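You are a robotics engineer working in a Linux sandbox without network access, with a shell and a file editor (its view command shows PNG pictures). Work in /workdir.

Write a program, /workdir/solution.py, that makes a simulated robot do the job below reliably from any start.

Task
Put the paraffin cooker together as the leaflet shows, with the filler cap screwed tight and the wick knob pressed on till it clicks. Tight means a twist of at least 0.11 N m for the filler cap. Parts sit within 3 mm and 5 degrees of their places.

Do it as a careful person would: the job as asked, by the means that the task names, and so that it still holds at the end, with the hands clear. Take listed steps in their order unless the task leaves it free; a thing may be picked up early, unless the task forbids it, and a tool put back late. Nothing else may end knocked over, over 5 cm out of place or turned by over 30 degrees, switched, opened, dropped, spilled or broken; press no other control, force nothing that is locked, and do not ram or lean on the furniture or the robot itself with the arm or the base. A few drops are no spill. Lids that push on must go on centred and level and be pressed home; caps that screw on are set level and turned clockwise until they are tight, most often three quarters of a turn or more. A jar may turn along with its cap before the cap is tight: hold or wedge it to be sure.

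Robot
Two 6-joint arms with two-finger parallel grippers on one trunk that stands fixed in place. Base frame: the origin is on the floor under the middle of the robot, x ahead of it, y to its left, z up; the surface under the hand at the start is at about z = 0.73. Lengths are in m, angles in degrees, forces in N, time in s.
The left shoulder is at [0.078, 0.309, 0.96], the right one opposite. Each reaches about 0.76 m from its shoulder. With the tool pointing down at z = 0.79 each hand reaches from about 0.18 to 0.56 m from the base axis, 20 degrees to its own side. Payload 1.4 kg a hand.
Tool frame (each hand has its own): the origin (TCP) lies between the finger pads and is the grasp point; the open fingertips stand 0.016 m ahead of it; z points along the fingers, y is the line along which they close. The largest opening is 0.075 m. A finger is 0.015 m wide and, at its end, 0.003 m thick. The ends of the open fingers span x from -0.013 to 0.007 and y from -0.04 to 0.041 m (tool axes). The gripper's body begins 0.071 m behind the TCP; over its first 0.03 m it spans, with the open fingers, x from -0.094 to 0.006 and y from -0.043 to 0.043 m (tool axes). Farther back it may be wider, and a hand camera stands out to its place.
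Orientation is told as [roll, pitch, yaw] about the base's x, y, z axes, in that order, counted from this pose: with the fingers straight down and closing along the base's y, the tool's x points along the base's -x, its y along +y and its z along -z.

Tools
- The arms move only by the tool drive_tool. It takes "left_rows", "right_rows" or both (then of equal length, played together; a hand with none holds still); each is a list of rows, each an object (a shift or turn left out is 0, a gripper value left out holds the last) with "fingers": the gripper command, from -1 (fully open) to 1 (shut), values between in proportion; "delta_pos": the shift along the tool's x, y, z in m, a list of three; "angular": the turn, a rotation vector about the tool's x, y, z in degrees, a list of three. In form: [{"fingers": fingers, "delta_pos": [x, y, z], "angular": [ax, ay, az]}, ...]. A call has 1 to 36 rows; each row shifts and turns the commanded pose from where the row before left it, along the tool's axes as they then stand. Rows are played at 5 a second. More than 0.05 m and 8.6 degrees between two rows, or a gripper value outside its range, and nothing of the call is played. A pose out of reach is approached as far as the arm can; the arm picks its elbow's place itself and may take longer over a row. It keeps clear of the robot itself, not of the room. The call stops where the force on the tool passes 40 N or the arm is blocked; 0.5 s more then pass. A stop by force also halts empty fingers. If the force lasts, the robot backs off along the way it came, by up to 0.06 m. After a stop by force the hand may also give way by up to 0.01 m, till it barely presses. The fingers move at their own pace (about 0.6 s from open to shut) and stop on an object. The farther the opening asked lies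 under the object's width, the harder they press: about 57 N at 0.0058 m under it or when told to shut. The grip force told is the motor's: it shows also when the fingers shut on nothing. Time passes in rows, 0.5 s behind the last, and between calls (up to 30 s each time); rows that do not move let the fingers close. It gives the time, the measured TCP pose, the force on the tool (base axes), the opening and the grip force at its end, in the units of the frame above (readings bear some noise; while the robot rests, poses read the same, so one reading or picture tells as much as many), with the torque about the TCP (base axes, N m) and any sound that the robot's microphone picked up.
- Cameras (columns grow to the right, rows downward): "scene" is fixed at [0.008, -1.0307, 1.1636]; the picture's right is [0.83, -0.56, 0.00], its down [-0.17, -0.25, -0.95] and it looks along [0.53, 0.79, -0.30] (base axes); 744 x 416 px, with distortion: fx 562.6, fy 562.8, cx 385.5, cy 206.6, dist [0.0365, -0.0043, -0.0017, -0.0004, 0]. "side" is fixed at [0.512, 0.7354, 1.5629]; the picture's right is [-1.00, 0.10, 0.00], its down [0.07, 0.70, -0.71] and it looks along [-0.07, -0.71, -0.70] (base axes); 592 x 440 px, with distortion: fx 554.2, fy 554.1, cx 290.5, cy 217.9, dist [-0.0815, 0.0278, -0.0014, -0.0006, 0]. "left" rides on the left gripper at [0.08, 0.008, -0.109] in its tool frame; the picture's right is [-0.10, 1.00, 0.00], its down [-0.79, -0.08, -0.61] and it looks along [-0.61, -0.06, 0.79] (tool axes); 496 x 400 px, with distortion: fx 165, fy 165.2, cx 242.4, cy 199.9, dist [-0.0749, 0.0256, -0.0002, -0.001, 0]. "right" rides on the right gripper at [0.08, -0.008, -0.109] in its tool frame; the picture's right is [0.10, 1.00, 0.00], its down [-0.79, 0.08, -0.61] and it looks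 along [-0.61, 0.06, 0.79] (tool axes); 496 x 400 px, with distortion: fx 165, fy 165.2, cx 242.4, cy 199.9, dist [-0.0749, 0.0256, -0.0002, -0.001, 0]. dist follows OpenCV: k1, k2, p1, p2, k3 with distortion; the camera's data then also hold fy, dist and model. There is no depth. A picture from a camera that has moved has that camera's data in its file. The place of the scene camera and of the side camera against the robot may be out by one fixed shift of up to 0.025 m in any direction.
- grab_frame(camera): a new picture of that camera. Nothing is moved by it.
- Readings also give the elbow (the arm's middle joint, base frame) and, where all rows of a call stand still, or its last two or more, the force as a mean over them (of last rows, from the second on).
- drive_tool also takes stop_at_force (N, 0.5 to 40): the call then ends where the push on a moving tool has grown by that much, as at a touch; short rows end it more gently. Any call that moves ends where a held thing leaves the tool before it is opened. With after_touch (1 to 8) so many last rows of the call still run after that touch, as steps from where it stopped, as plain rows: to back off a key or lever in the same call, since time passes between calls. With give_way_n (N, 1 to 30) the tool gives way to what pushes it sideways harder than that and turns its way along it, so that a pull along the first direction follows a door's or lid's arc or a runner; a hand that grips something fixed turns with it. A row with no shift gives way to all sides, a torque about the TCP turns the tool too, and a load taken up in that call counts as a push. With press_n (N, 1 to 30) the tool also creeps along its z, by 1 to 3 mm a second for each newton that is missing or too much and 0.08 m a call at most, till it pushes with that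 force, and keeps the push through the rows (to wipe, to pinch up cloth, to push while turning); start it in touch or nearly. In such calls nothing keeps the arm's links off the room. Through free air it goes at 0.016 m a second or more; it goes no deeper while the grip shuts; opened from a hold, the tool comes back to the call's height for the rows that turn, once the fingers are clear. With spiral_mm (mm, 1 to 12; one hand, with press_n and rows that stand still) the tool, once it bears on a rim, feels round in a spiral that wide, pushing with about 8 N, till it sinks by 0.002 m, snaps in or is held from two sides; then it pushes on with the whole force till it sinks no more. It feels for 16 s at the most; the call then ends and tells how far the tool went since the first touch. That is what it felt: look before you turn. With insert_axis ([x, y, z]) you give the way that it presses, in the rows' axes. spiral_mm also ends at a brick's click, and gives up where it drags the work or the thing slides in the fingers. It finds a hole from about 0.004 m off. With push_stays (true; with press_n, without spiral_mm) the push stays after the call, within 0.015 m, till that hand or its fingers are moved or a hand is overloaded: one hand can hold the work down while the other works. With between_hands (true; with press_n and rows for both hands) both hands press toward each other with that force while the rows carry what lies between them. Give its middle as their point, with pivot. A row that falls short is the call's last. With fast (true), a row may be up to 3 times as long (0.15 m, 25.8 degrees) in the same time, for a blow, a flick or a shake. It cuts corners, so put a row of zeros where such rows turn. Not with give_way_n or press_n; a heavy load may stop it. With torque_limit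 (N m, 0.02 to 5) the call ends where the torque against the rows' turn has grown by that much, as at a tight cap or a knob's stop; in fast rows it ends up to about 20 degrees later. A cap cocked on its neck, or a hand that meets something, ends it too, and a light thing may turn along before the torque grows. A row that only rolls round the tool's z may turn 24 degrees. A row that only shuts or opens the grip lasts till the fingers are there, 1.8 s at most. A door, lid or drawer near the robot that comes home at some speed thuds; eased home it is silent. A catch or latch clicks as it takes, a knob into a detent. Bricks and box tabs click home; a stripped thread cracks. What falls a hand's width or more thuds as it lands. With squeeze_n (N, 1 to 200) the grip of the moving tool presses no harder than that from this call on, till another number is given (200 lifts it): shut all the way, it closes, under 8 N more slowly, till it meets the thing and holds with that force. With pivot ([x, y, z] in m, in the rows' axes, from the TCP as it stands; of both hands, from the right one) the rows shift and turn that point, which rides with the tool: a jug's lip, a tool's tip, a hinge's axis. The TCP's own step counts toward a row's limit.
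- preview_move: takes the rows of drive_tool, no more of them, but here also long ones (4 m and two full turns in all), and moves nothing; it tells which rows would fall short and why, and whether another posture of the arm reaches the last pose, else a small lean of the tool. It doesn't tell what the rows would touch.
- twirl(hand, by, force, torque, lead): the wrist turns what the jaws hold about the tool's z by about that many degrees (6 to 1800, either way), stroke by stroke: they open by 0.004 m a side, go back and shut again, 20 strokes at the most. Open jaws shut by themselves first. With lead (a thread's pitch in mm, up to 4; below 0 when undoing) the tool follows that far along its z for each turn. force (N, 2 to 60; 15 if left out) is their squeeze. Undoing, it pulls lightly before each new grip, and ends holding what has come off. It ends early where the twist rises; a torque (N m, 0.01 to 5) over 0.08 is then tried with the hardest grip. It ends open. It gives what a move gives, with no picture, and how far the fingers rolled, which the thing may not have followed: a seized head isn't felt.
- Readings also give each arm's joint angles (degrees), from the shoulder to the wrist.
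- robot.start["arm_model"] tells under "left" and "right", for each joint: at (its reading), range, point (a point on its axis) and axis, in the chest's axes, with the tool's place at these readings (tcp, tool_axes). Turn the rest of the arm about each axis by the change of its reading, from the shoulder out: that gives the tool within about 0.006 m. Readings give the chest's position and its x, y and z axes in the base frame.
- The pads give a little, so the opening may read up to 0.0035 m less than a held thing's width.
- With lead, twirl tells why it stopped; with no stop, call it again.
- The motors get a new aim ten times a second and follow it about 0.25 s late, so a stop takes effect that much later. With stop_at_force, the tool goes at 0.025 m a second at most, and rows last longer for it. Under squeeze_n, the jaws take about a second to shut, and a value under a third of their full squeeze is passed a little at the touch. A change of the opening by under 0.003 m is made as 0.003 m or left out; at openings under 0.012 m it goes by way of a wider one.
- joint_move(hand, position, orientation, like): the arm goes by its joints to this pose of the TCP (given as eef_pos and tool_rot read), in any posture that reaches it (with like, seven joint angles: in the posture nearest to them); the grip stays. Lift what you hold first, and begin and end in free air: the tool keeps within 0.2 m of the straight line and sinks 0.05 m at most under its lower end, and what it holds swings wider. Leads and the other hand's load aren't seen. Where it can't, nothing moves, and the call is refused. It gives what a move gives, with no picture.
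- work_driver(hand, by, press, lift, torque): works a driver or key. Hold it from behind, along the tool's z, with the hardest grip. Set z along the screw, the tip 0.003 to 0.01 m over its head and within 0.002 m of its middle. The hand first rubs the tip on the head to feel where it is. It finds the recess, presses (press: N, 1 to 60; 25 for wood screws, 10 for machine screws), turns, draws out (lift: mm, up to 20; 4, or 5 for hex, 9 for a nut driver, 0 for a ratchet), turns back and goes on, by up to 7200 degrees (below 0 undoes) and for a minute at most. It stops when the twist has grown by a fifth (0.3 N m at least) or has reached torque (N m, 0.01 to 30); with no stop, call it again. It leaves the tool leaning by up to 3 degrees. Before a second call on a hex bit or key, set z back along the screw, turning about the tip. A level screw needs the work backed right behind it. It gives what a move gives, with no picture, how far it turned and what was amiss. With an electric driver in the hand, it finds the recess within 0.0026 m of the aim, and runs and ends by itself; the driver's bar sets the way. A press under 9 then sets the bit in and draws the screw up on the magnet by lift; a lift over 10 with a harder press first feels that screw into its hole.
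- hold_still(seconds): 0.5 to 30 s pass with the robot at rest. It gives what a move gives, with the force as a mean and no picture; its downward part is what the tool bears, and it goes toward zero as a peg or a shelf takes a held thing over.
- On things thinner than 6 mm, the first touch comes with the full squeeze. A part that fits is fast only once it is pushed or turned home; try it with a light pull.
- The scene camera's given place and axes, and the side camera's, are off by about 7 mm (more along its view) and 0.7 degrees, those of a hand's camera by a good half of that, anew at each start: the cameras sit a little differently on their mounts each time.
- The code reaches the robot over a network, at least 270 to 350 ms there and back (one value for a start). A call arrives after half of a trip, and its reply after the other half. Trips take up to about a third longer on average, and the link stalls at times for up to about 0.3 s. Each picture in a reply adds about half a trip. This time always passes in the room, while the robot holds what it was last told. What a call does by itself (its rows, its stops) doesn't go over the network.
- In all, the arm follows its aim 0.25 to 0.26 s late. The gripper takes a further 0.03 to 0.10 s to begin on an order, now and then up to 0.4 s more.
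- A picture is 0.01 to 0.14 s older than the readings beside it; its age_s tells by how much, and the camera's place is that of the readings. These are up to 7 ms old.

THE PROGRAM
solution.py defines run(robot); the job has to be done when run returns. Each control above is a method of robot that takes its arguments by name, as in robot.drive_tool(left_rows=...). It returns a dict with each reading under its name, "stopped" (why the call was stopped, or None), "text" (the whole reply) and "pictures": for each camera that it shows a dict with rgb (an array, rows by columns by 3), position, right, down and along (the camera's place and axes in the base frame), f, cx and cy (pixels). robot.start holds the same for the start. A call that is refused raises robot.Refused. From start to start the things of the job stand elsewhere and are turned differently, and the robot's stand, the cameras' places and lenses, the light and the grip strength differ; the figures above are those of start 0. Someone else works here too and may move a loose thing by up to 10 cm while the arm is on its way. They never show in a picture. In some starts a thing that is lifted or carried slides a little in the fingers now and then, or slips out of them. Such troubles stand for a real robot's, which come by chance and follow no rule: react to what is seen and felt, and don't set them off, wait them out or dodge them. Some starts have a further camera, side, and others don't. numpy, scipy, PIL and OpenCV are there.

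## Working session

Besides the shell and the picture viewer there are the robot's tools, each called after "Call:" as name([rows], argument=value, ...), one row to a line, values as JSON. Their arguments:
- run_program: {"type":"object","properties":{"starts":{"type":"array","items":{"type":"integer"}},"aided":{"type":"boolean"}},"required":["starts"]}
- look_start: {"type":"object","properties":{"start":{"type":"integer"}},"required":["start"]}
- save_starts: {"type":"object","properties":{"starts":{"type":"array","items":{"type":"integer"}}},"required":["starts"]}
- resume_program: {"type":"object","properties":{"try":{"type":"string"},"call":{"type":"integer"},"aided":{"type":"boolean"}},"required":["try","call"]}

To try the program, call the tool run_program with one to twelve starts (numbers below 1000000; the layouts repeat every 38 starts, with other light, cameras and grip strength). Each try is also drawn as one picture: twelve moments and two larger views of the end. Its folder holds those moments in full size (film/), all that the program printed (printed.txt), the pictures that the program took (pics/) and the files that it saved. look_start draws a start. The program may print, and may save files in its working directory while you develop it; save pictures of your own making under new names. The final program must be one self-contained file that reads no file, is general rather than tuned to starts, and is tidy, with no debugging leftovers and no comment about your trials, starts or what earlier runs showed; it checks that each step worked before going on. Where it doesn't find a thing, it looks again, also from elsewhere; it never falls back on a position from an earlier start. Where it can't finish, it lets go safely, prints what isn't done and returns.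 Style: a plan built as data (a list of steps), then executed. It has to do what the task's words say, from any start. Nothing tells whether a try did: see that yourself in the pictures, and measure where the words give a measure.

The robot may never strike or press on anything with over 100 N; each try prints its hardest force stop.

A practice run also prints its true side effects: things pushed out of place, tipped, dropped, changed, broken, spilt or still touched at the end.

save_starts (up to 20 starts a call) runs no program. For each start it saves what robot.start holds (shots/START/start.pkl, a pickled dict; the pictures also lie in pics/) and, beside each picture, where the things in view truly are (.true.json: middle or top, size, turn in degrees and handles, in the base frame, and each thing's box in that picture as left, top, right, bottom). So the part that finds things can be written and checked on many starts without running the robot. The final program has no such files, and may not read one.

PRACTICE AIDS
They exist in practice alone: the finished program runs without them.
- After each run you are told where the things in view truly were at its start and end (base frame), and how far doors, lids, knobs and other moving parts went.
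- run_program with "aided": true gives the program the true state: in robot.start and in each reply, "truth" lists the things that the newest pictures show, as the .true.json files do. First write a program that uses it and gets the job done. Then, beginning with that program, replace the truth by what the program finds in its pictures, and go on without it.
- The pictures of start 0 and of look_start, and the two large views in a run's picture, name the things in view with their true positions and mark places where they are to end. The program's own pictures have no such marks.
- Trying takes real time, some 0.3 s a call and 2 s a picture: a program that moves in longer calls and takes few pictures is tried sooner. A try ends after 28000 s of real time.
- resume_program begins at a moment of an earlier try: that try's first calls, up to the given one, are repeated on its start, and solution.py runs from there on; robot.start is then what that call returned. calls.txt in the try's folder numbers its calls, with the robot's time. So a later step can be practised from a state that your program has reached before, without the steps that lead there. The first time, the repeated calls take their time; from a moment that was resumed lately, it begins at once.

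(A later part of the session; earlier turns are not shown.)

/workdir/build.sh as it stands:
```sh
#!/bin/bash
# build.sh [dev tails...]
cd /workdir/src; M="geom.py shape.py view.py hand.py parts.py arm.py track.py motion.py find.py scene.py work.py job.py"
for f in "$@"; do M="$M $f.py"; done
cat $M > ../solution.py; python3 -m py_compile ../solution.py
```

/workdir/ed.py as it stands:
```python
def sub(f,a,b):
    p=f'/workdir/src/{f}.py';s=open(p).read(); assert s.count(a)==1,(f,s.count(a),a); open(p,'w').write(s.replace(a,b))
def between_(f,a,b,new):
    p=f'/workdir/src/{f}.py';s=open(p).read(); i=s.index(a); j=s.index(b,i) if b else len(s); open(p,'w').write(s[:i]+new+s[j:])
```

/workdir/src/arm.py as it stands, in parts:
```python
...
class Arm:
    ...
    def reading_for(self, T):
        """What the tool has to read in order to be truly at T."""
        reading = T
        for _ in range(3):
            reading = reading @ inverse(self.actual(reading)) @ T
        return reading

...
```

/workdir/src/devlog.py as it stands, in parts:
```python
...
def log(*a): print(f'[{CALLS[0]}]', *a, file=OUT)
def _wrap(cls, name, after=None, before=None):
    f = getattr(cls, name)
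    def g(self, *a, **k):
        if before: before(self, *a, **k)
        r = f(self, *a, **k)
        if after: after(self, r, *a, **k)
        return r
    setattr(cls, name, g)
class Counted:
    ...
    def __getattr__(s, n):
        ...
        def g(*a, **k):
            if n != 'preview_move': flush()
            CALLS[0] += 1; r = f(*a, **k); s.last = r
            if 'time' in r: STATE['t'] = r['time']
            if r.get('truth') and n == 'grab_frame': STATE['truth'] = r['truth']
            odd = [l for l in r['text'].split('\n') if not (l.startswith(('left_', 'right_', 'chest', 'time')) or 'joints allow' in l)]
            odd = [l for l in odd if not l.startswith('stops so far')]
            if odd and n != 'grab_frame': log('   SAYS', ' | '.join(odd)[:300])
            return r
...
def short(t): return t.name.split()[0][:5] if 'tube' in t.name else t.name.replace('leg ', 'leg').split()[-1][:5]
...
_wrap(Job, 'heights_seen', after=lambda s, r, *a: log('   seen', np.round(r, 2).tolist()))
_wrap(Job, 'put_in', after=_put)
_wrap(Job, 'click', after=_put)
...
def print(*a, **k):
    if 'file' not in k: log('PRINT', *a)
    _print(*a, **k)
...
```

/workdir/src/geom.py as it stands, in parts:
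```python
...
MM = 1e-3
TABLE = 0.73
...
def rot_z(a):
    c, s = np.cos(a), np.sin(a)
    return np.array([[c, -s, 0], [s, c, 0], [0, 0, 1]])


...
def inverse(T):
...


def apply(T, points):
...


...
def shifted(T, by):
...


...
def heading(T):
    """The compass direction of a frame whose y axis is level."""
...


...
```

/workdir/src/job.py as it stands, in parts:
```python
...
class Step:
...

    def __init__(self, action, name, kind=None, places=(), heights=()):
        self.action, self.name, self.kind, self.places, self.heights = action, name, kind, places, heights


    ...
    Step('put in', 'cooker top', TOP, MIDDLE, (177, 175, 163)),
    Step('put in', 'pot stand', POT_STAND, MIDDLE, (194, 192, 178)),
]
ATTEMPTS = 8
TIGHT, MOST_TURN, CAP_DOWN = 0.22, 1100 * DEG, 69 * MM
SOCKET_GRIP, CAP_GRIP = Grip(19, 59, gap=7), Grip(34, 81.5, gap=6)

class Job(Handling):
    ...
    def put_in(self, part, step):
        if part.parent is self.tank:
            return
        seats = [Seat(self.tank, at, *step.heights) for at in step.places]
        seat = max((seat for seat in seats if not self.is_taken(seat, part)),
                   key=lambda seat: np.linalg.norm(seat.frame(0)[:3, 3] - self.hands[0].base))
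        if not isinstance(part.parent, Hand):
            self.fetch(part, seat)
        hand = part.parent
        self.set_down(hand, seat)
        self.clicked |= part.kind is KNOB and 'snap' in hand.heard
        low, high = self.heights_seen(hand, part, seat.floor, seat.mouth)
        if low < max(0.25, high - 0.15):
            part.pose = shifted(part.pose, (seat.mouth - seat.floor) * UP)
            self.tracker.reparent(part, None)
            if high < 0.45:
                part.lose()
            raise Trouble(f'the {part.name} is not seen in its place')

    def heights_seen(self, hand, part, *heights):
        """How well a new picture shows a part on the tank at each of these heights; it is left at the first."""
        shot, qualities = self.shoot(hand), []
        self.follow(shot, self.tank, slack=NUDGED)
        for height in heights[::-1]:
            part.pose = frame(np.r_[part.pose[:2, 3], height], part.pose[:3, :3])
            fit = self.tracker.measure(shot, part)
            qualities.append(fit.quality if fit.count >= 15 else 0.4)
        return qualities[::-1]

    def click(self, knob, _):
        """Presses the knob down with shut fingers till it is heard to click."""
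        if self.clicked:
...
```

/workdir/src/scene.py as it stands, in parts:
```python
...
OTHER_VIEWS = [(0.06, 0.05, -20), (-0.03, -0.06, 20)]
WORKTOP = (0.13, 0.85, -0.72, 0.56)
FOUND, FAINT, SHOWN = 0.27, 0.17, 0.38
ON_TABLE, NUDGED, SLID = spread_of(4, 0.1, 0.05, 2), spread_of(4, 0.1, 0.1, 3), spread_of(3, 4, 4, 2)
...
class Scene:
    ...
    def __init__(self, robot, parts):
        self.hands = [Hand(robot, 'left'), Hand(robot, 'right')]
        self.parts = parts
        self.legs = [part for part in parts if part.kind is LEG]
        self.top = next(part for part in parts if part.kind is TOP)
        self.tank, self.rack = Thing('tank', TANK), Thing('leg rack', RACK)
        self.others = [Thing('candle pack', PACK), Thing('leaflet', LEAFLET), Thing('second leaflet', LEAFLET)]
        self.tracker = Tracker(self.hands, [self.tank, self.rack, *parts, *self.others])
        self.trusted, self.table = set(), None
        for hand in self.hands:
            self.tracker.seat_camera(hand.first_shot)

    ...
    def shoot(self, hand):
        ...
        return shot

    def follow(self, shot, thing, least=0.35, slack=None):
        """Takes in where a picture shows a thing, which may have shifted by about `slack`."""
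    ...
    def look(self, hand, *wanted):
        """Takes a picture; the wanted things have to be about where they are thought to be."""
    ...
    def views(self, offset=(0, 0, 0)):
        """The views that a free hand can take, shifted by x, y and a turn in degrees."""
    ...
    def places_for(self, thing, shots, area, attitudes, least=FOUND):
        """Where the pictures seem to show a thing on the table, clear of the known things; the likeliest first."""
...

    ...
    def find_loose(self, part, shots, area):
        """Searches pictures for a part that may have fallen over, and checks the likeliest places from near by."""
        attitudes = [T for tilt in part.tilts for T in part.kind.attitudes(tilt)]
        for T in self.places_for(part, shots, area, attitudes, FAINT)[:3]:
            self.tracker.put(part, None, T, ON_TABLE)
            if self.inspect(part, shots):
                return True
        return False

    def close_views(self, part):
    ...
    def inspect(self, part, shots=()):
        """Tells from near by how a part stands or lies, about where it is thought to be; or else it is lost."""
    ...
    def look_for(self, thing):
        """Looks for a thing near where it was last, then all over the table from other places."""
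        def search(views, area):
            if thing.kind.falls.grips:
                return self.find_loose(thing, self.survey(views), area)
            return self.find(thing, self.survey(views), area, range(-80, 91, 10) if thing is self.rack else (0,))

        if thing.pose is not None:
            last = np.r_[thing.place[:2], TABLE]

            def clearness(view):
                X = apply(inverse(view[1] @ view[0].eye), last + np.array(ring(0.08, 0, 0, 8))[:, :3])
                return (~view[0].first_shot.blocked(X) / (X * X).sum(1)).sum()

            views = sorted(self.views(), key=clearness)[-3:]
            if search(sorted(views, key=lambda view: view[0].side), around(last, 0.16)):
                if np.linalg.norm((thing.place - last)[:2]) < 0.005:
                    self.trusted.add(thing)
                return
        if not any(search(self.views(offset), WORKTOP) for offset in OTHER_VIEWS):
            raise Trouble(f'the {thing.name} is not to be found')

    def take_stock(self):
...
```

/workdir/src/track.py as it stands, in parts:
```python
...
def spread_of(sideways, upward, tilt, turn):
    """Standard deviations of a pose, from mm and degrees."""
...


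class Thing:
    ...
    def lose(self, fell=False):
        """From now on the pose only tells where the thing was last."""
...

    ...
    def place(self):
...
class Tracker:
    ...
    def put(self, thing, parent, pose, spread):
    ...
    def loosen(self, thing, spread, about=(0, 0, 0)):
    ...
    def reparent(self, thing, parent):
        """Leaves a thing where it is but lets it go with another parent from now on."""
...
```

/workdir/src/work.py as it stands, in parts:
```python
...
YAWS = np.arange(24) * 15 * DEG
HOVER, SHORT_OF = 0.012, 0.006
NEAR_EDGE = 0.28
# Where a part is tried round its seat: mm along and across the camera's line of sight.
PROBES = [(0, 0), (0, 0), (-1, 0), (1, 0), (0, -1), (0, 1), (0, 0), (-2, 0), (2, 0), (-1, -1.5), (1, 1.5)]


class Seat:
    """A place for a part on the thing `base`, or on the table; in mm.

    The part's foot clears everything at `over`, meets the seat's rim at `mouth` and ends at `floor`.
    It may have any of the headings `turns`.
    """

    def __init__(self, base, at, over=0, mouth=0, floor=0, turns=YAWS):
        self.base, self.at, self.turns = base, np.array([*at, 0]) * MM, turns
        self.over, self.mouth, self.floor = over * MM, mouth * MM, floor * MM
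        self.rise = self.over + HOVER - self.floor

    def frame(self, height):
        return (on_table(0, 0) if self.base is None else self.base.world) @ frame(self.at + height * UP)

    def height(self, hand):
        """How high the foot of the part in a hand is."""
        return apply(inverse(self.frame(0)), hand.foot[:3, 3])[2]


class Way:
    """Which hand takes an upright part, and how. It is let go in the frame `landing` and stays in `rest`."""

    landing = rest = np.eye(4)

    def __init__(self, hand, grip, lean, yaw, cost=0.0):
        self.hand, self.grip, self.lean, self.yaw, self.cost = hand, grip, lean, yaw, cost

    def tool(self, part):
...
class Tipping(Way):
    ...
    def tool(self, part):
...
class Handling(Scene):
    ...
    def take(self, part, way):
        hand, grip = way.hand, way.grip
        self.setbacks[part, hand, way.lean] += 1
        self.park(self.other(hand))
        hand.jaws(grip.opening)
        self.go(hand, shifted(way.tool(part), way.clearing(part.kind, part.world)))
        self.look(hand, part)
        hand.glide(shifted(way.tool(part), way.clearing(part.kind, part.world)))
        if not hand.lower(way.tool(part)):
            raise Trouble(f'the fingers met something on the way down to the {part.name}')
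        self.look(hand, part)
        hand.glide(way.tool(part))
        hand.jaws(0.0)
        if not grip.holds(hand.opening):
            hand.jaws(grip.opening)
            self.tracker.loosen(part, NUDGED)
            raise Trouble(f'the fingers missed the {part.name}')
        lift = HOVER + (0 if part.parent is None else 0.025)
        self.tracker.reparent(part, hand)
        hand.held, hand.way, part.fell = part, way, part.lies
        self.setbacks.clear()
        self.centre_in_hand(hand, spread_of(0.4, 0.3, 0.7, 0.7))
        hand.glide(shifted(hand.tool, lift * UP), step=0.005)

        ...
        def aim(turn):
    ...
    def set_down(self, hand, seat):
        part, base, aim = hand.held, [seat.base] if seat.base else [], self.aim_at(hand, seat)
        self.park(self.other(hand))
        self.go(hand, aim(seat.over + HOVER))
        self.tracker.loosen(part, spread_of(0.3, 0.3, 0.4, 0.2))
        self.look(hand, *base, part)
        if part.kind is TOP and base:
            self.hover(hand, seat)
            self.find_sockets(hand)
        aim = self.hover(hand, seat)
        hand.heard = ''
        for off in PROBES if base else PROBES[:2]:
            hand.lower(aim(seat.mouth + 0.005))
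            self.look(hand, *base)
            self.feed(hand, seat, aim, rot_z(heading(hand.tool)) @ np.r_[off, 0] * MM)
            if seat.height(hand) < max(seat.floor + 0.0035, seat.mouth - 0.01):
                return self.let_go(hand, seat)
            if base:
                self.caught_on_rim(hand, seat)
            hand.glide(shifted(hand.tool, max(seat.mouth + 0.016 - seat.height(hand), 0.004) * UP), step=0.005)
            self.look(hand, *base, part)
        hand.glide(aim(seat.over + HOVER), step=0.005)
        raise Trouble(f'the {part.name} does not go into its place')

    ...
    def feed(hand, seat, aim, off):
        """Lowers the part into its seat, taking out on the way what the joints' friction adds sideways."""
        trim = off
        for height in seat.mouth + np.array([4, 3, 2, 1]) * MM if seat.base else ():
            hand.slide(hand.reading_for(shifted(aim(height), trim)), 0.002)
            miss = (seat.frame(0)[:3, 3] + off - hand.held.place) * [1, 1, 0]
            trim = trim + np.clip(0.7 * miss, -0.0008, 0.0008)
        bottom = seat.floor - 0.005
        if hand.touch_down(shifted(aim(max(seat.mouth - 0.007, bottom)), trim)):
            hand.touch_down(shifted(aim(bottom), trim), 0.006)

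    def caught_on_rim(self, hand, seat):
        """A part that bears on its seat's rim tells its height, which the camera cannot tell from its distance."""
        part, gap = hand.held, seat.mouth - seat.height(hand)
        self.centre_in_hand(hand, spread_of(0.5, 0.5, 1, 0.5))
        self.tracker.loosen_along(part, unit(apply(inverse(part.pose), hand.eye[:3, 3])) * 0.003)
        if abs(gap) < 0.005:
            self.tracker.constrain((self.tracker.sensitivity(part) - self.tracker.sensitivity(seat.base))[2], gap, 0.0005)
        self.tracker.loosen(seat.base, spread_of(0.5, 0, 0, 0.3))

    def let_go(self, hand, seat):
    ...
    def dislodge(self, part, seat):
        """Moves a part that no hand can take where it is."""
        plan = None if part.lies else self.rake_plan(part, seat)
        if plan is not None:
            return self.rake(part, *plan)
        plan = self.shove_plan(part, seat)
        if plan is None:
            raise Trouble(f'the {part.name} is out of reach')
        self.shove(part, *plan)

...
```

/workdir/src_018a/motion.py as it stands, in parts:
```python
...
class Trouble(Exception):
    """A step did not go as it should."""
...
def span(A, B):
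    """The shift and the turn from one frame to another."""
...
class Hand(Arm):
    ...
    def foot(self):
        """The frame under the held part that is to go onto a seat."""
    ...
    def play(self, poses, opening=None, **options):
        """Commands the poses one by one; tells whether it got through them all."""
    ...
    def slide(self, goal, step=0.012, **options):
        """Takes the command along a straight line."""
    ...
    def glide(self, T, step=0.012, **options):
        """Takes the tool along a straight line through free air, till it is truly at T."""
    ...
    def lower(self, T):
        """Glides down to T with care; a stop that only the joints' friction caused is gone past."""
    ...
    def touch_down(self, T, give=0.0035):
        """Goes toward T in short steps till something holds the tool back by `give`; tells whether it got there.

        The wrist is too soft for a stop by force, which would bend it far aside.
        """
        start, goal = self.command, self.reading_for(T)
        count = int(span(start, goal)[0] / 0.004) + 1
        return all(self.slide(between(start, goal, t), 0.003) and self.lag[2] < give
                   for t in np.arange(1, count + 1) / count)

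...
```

```bash
cd /workdir; cp -r src src_019; cat > e7.py <<'E'
from ed import *
sub('work','''# Where a part is tried round its seat: mm along and across the camera's line of sight.
PROBES = [(0, 0), (0, 0), (-1, 0), (1, 0), (0, -1), (0, 1), (0, 0), (-2, 0), (2, 0), (-1, -1.5), (1, 1.5)]
''','''# Where a part is tried round its seat: mm along and across the hand's heading. Pressed on a rim,
# a part slides away from the wrist, so it is rather aimed short.
PROBES = [(-1, 0), (-2.5, 0), (0.3, 0), (-1, -1), (-1, 1), (-4, 0), (1.5, 0), (-2.5, -1.5), (-2.5, 1.5)]
''')
sub('work','''    It may have any of the headings `turns`.
    """

    def __init__(self, base, at, over=0, mouth=0, floor=0, turns=YAWS):
        self.base, self.at, self.turns = base, np.array([*at, 0]) * MM, turns
''','''    It may have any of the headings `turns`. A seat `guides` the part to its middle, or leaves it play.
    """

    def __init__(self, base, at, over=0, mouth=0, floor=0, turns=YAWS, guides=True):
        self.base, self.at, self.turns = base, np.array([*at, 0]) * MM, turns
        self.guides = guides and base is not None
''')
sub('work','''        return apply(inverse(self.frame(0)), hand.foot[:3, 3])[2]
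''','''        return apply(inverse(self.frame(0)), hand.foot[:3, 3])[2]

    def offset(self, hand):
        """How far the foot of the part in a hand is off the middle."""
        return (hand.foot[:3, 3] - self.frame(0)[:3, 3]) * [1, 1, 0]

    def has(self, hand):
        """Whether the part in a hand is in."""
        return (self.height(hand) < max(self.floor + 0.0035, self.mouth - 0.01)
                and (self.base is None or np.linalg.norm(self.offset(hand)) < 0.009))
''')
between_('work',"        for off in PROBES if base else PROBES[:2]:","            hand.glide(shifted(hand.tool, max(seat.mouth",'''        for off in PROBES if seat.guides else [(0, 0)] * 3:
            hand.lower(aim(seat.mouth + 0.005))
            self.look(hand, *base)
            self.feed(hand, seat, aim, rot_z(heading(hand.tool)) @ np.r_[off, 0] * MM)
            if seat.has(hand):
                return self.let_go(hand, seat)
            if base:
                self.caught_on_rim(hand, seat)
''')
between_('work',"        trim = off\n","    def caught_on_rim",'''        trim = off
        for height in seat.mouth + np.array([4, 3, 2, 1]) * MM if seat.base else ():
            hand.slide(hand.reading_for(shifted(aim(height), trim)), 0.002)
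            trim = trim + np.clip(0.7 * (off - seat.offset(hand)), -0.0008, 0.0008)
        if not seat.guides:
            hand.touch_down(shifted(aim(seat.floor - 0.005 * (seat.base is None)), trim))
            return
        give = min(0.0035 / hand.tool[2, 2] ** 2, 0.007)
        if hand.touch_down(shifted(aim(seat.mouth - 0.0035 - give), trim), give):
            trim = trim + np.clip(seat.offset(hand) - off, -0.003, 0.003)
            hand.touch_down(shifted(aim(seat.floor - 0.005), trim), 0.007)

''')
sub('work','''        """A part that bears on its seat's rim tells its height, which the camera cannot tell from its distance."""''',
'''        """A part that meets its seat's rim too soon is lower, and so farther from the camera, than was thought."""''')
sub('work',"        if abs(gap) < 0.005:","        if -0.005 < gap < -0.001:")
sub('work',"lift = HOVER + (0 if part.parent is None else 0.025)","lift = HOVER + 0.025 * (not part.lies and part.place[2] > TABLE + 0.004)")
sub('motion',"count = int(span(start, goal)[0] / 0.004) + 1","count = int(span(start, goal)[0] / 0.0035) + 1")
sub('job','''    def __init__(self, action, name, kind=None, places=(), heights=()):
        self.action, self.name, self.kind, self.places, self.heights = action, name, kind, places, heights
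''','''    def __init__(self, action, name, kind=None, places=(), heights=(), guided=True):
        self.action, self.name, self.kind = action, name, kind
        self.places, self.heights, self.guided = places, heights, guided
''')
sub('job',"(194, 192, 178)),","(194, 192, 178), guided=False),")
sub('job',"ATTEMPTS = 8\n","ATTEMPTS = 8\nOFF_CENTRE = 2.2 * MM\n")
sub('job',"seats = [Seat(self.tank, at, *step.heights) for at in step.places]","seats = [Seat(self.tank, at, *step.heights, guides=step.guided) for at in step.places]")
sub('job','''            raise Trouble(f'the {part.name} is not seen in its place')
''','''            raise Trouble(f'the {part.name} is not seen in its place')
        if not step.guided and self.offset_seen(hand, part) > OFF_CENTRE:
            self.tracker.reparent(part, None)
            raise Trouble(f'the {part.name} is off centre')

    def offset_seen(self, hand, part):
        """How far a new picture shows a part off the middle of the cooker's top."""
        shot = self.shoot(hand)
        self.tracker.loosen(self.tank, spread_of(1, 0.5, 0.2, 0.5))
        self.tracker.loosen(part, spread_of(2.5, 0, 0, 1))
        self.follow(shot, self.top, 0.25)
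        self.follow(shot, part)
        return np.linalg.norm((part.place - self.top.place)[:2])
''')
sub('devlog',"            CALLS[0] += 1; r","            if CALLS[0] > STATE.get('most', 1500): raise SystemError('too many calls')\n            CALLS[0] += 1; r")
sub('devlog',"_wrap(Job, 'put_in', after=_put)","_wrap(Job, 'offset_seen', after=lambda s, r, h, p: log('   offset', (p.place - s.top.place) / MM))\n_wrap(Job, 'put_in', after=_put)")
E
python3 e7.py; cat src/xr.py | head -5; cat src/x4.py; grep -n "== " runs/019_start203/out.txt runs/019_start209/out.txt runs/019_start216/out.txt| grep -E "leg 1|knob" | cut -c1-90
```

```text
def resumed(robot, run, n, held=None):
    S = {e['n']: e for e in pickle.load(open(f'/workdir/runs/{run}/shots.pkl', 'rb')) if 'reading' in e}
    live = robot.start; robot = Counted(robot); robot.start = pickle.load(open('/workdir/shots/0/start.pkl', 'rb'))
    job = Job(robot); H = {h.name: h for h in job.hands}; e = S[n]; CALLS[0] = n
    for h in job.hands: job.tracker.cov[h.slots, h.slots] = np.diag(np.r_[Arm.SPREAD[:22] * 0.12, Arm.SPREAD[22:]] ** 2)
@experiment
def run(robot):
    job, T = resumed(robot, '013_start65', 80); L, R = job.hands
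    STATE['dragging'] = True
    job.click(T['wick knob'], None)
runs/019_start203/out.txt:15:[61] == put in wick knob t 127 real 492
runs/019_start203/out.txt:83:[226] == click wick knob t 344 real 719
runs/019_start203/out.txt:187:[497] == put in leg 1 t 817 real 1336
runs/019_start209/out.txt:15:[61] == put in wick knob t 127 real 487
runs/019_start209/out.txt:27:[91] == click wick knob t 176 real 529
runs/019_start209/out.txt:123:[331] == put in leg 1 t 625 real 1003
runs/019_start216/out.txt:15:[61] == put in wick knob t 129 real 512
runs/019_start216/out.txt:55:[163] == click wick knob t 268 real 657
runs/019_start216/out.txt:164:[433] == put in leg 1 t 743 real 1268
```

```bash
cd /workdir; grep -h " inspect " runs/01[789]_*/out.txt | python3 -c "
import sys,re,collections,numpy as np
D=collections.defaultdict(list)
for l in sys.stdin:
    m=re.match(r'\[(\d+)\]  inspect (.*?) (True|False) (.*?) \[(.*?)\] t(\d+) h(-?\d+) true \[(.*?)\] t(\d+)',l)
    if not m: continue
    v=max(float(x.split('/')[0]) for x in m[4].split());e=np.linalg.norm((np.array(m[5].split(),float)-np.array(m[8].split(),float))[:2])
    D[m[2].rstrip(' 1234'),e<12].append(f'{v:.2f}'[1:])
for k in sorted(D): print(k,' '.join(sorted(D[k])[:30]))
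"
```

```text
('burner jacket', np.False_) .60
('burner jacket', np.True_) .61 .62 .62 .62 .67
('filler cap', np.False_) .53
('filler cap', np.True_) .41 .41 .41 .42 .43 .43 .43 .44 .47 .51 .51 .52 .53 .55 .56 .63
('filler strainer', np.True_) .49 .53 .55 .64 .64
('flame spreader', np.False_) .00 .00 .00 .00 .51 .52 .52 .52 .52 .53 .53 .54 .54 .54 .55 .55 .56 .56 .56 .56 .58 .58 .58 .58 .58 .58 .59 .59
('flame spreader', np.True_) .51 .56 .56 .57 .57 .58 .61
('inner flame tube', np.False_) .53
('inner flame tube', np.True_) .47 .58 .60 .60
('leg', np.False_) .50 .53
('leg', np.True_) .45 .48 .50 .51 .51 .52 .56 .59 .59
('outer flame tube', np.False_) .55
('outer flame tube', np.True_) .50 .53 .55 .56
('wick carrier', np.False_) .62 .67
('wick carrier', np.True_) .60 .67 .68
('wick knob', np.True_) .55 .57 .57 .58 .59 .59 .61 .61 .62
```

```bash
cd /workdir; cat > e8.py <<'E'
from ed import *
sub('scene',"        self.trusted, self.table = set(), None\n","        self.trusted, self.doubted, self.table = set(), [], None\n")
sub('scene','''        for T in self.places_for(part, shots, area, attitudes, FAINT)[:3]:
            self.tracker.put(part, None, T, ON_TABLE)
            if self.inspect(part, shots):
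                return True
        return False
''','''        places = [T for T in self.places_for(part, shots, area, attitudes, FAINT) if not self.is_doubted(part, T)]
        for T in places[:3]:
            self.tracker.put(part, None, T, ON_TABLE)
            if self.inspect(part, shots) and not self.is_doubted(part, part.world):
                return True
            part.lose()
        return False

    def doubt(self, part):
        """What was taken for a fallen part may be something else, so the part is first looked for elsewhere."""
        if part.fell:
            self.doubted.append(apply(part.world, part.kind.middle))
            part.lose()

    def is_doubted(self, part, T):
        return any(np.linalg.norm(apply(T, part.kind.middle) - place) < 0.04 for place in self.doubted)
''')
sub('scene','''        if not any(search(self.views(offset), WORKTOP) for offset in OTHER_VIEWS):
''','''        if not any(search(self.views(offset), WORKTOP) for offset in OTHER_VIEWS):
            self.doubted.clear()
''')
sub('work','''            self.tracker.loosen(part, NUDGED)
            raise Trouble(f'the fingers missed''','''            self.tracker.loosen(part, NUDGED)
            if sum(self.setbacks.values()) > 1:
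                self.doubt(part)
            raise Trouble(f'the fingers missed''')
sub('work','''        self.setbacks.clear()
''','''        self.setbacks.clear()
        self.doubted.clear()
''')
sub('work','''        if plan is None:
            raise Trouble(f'the {part.name} is out of reach')''','''        if plan is None:
            self.doubt(part)
            raise Trouble(f'the {part.name} is out of reach')''')
E
python3 e8.py; ./build.sh devlog
```

```text
(no output)
```

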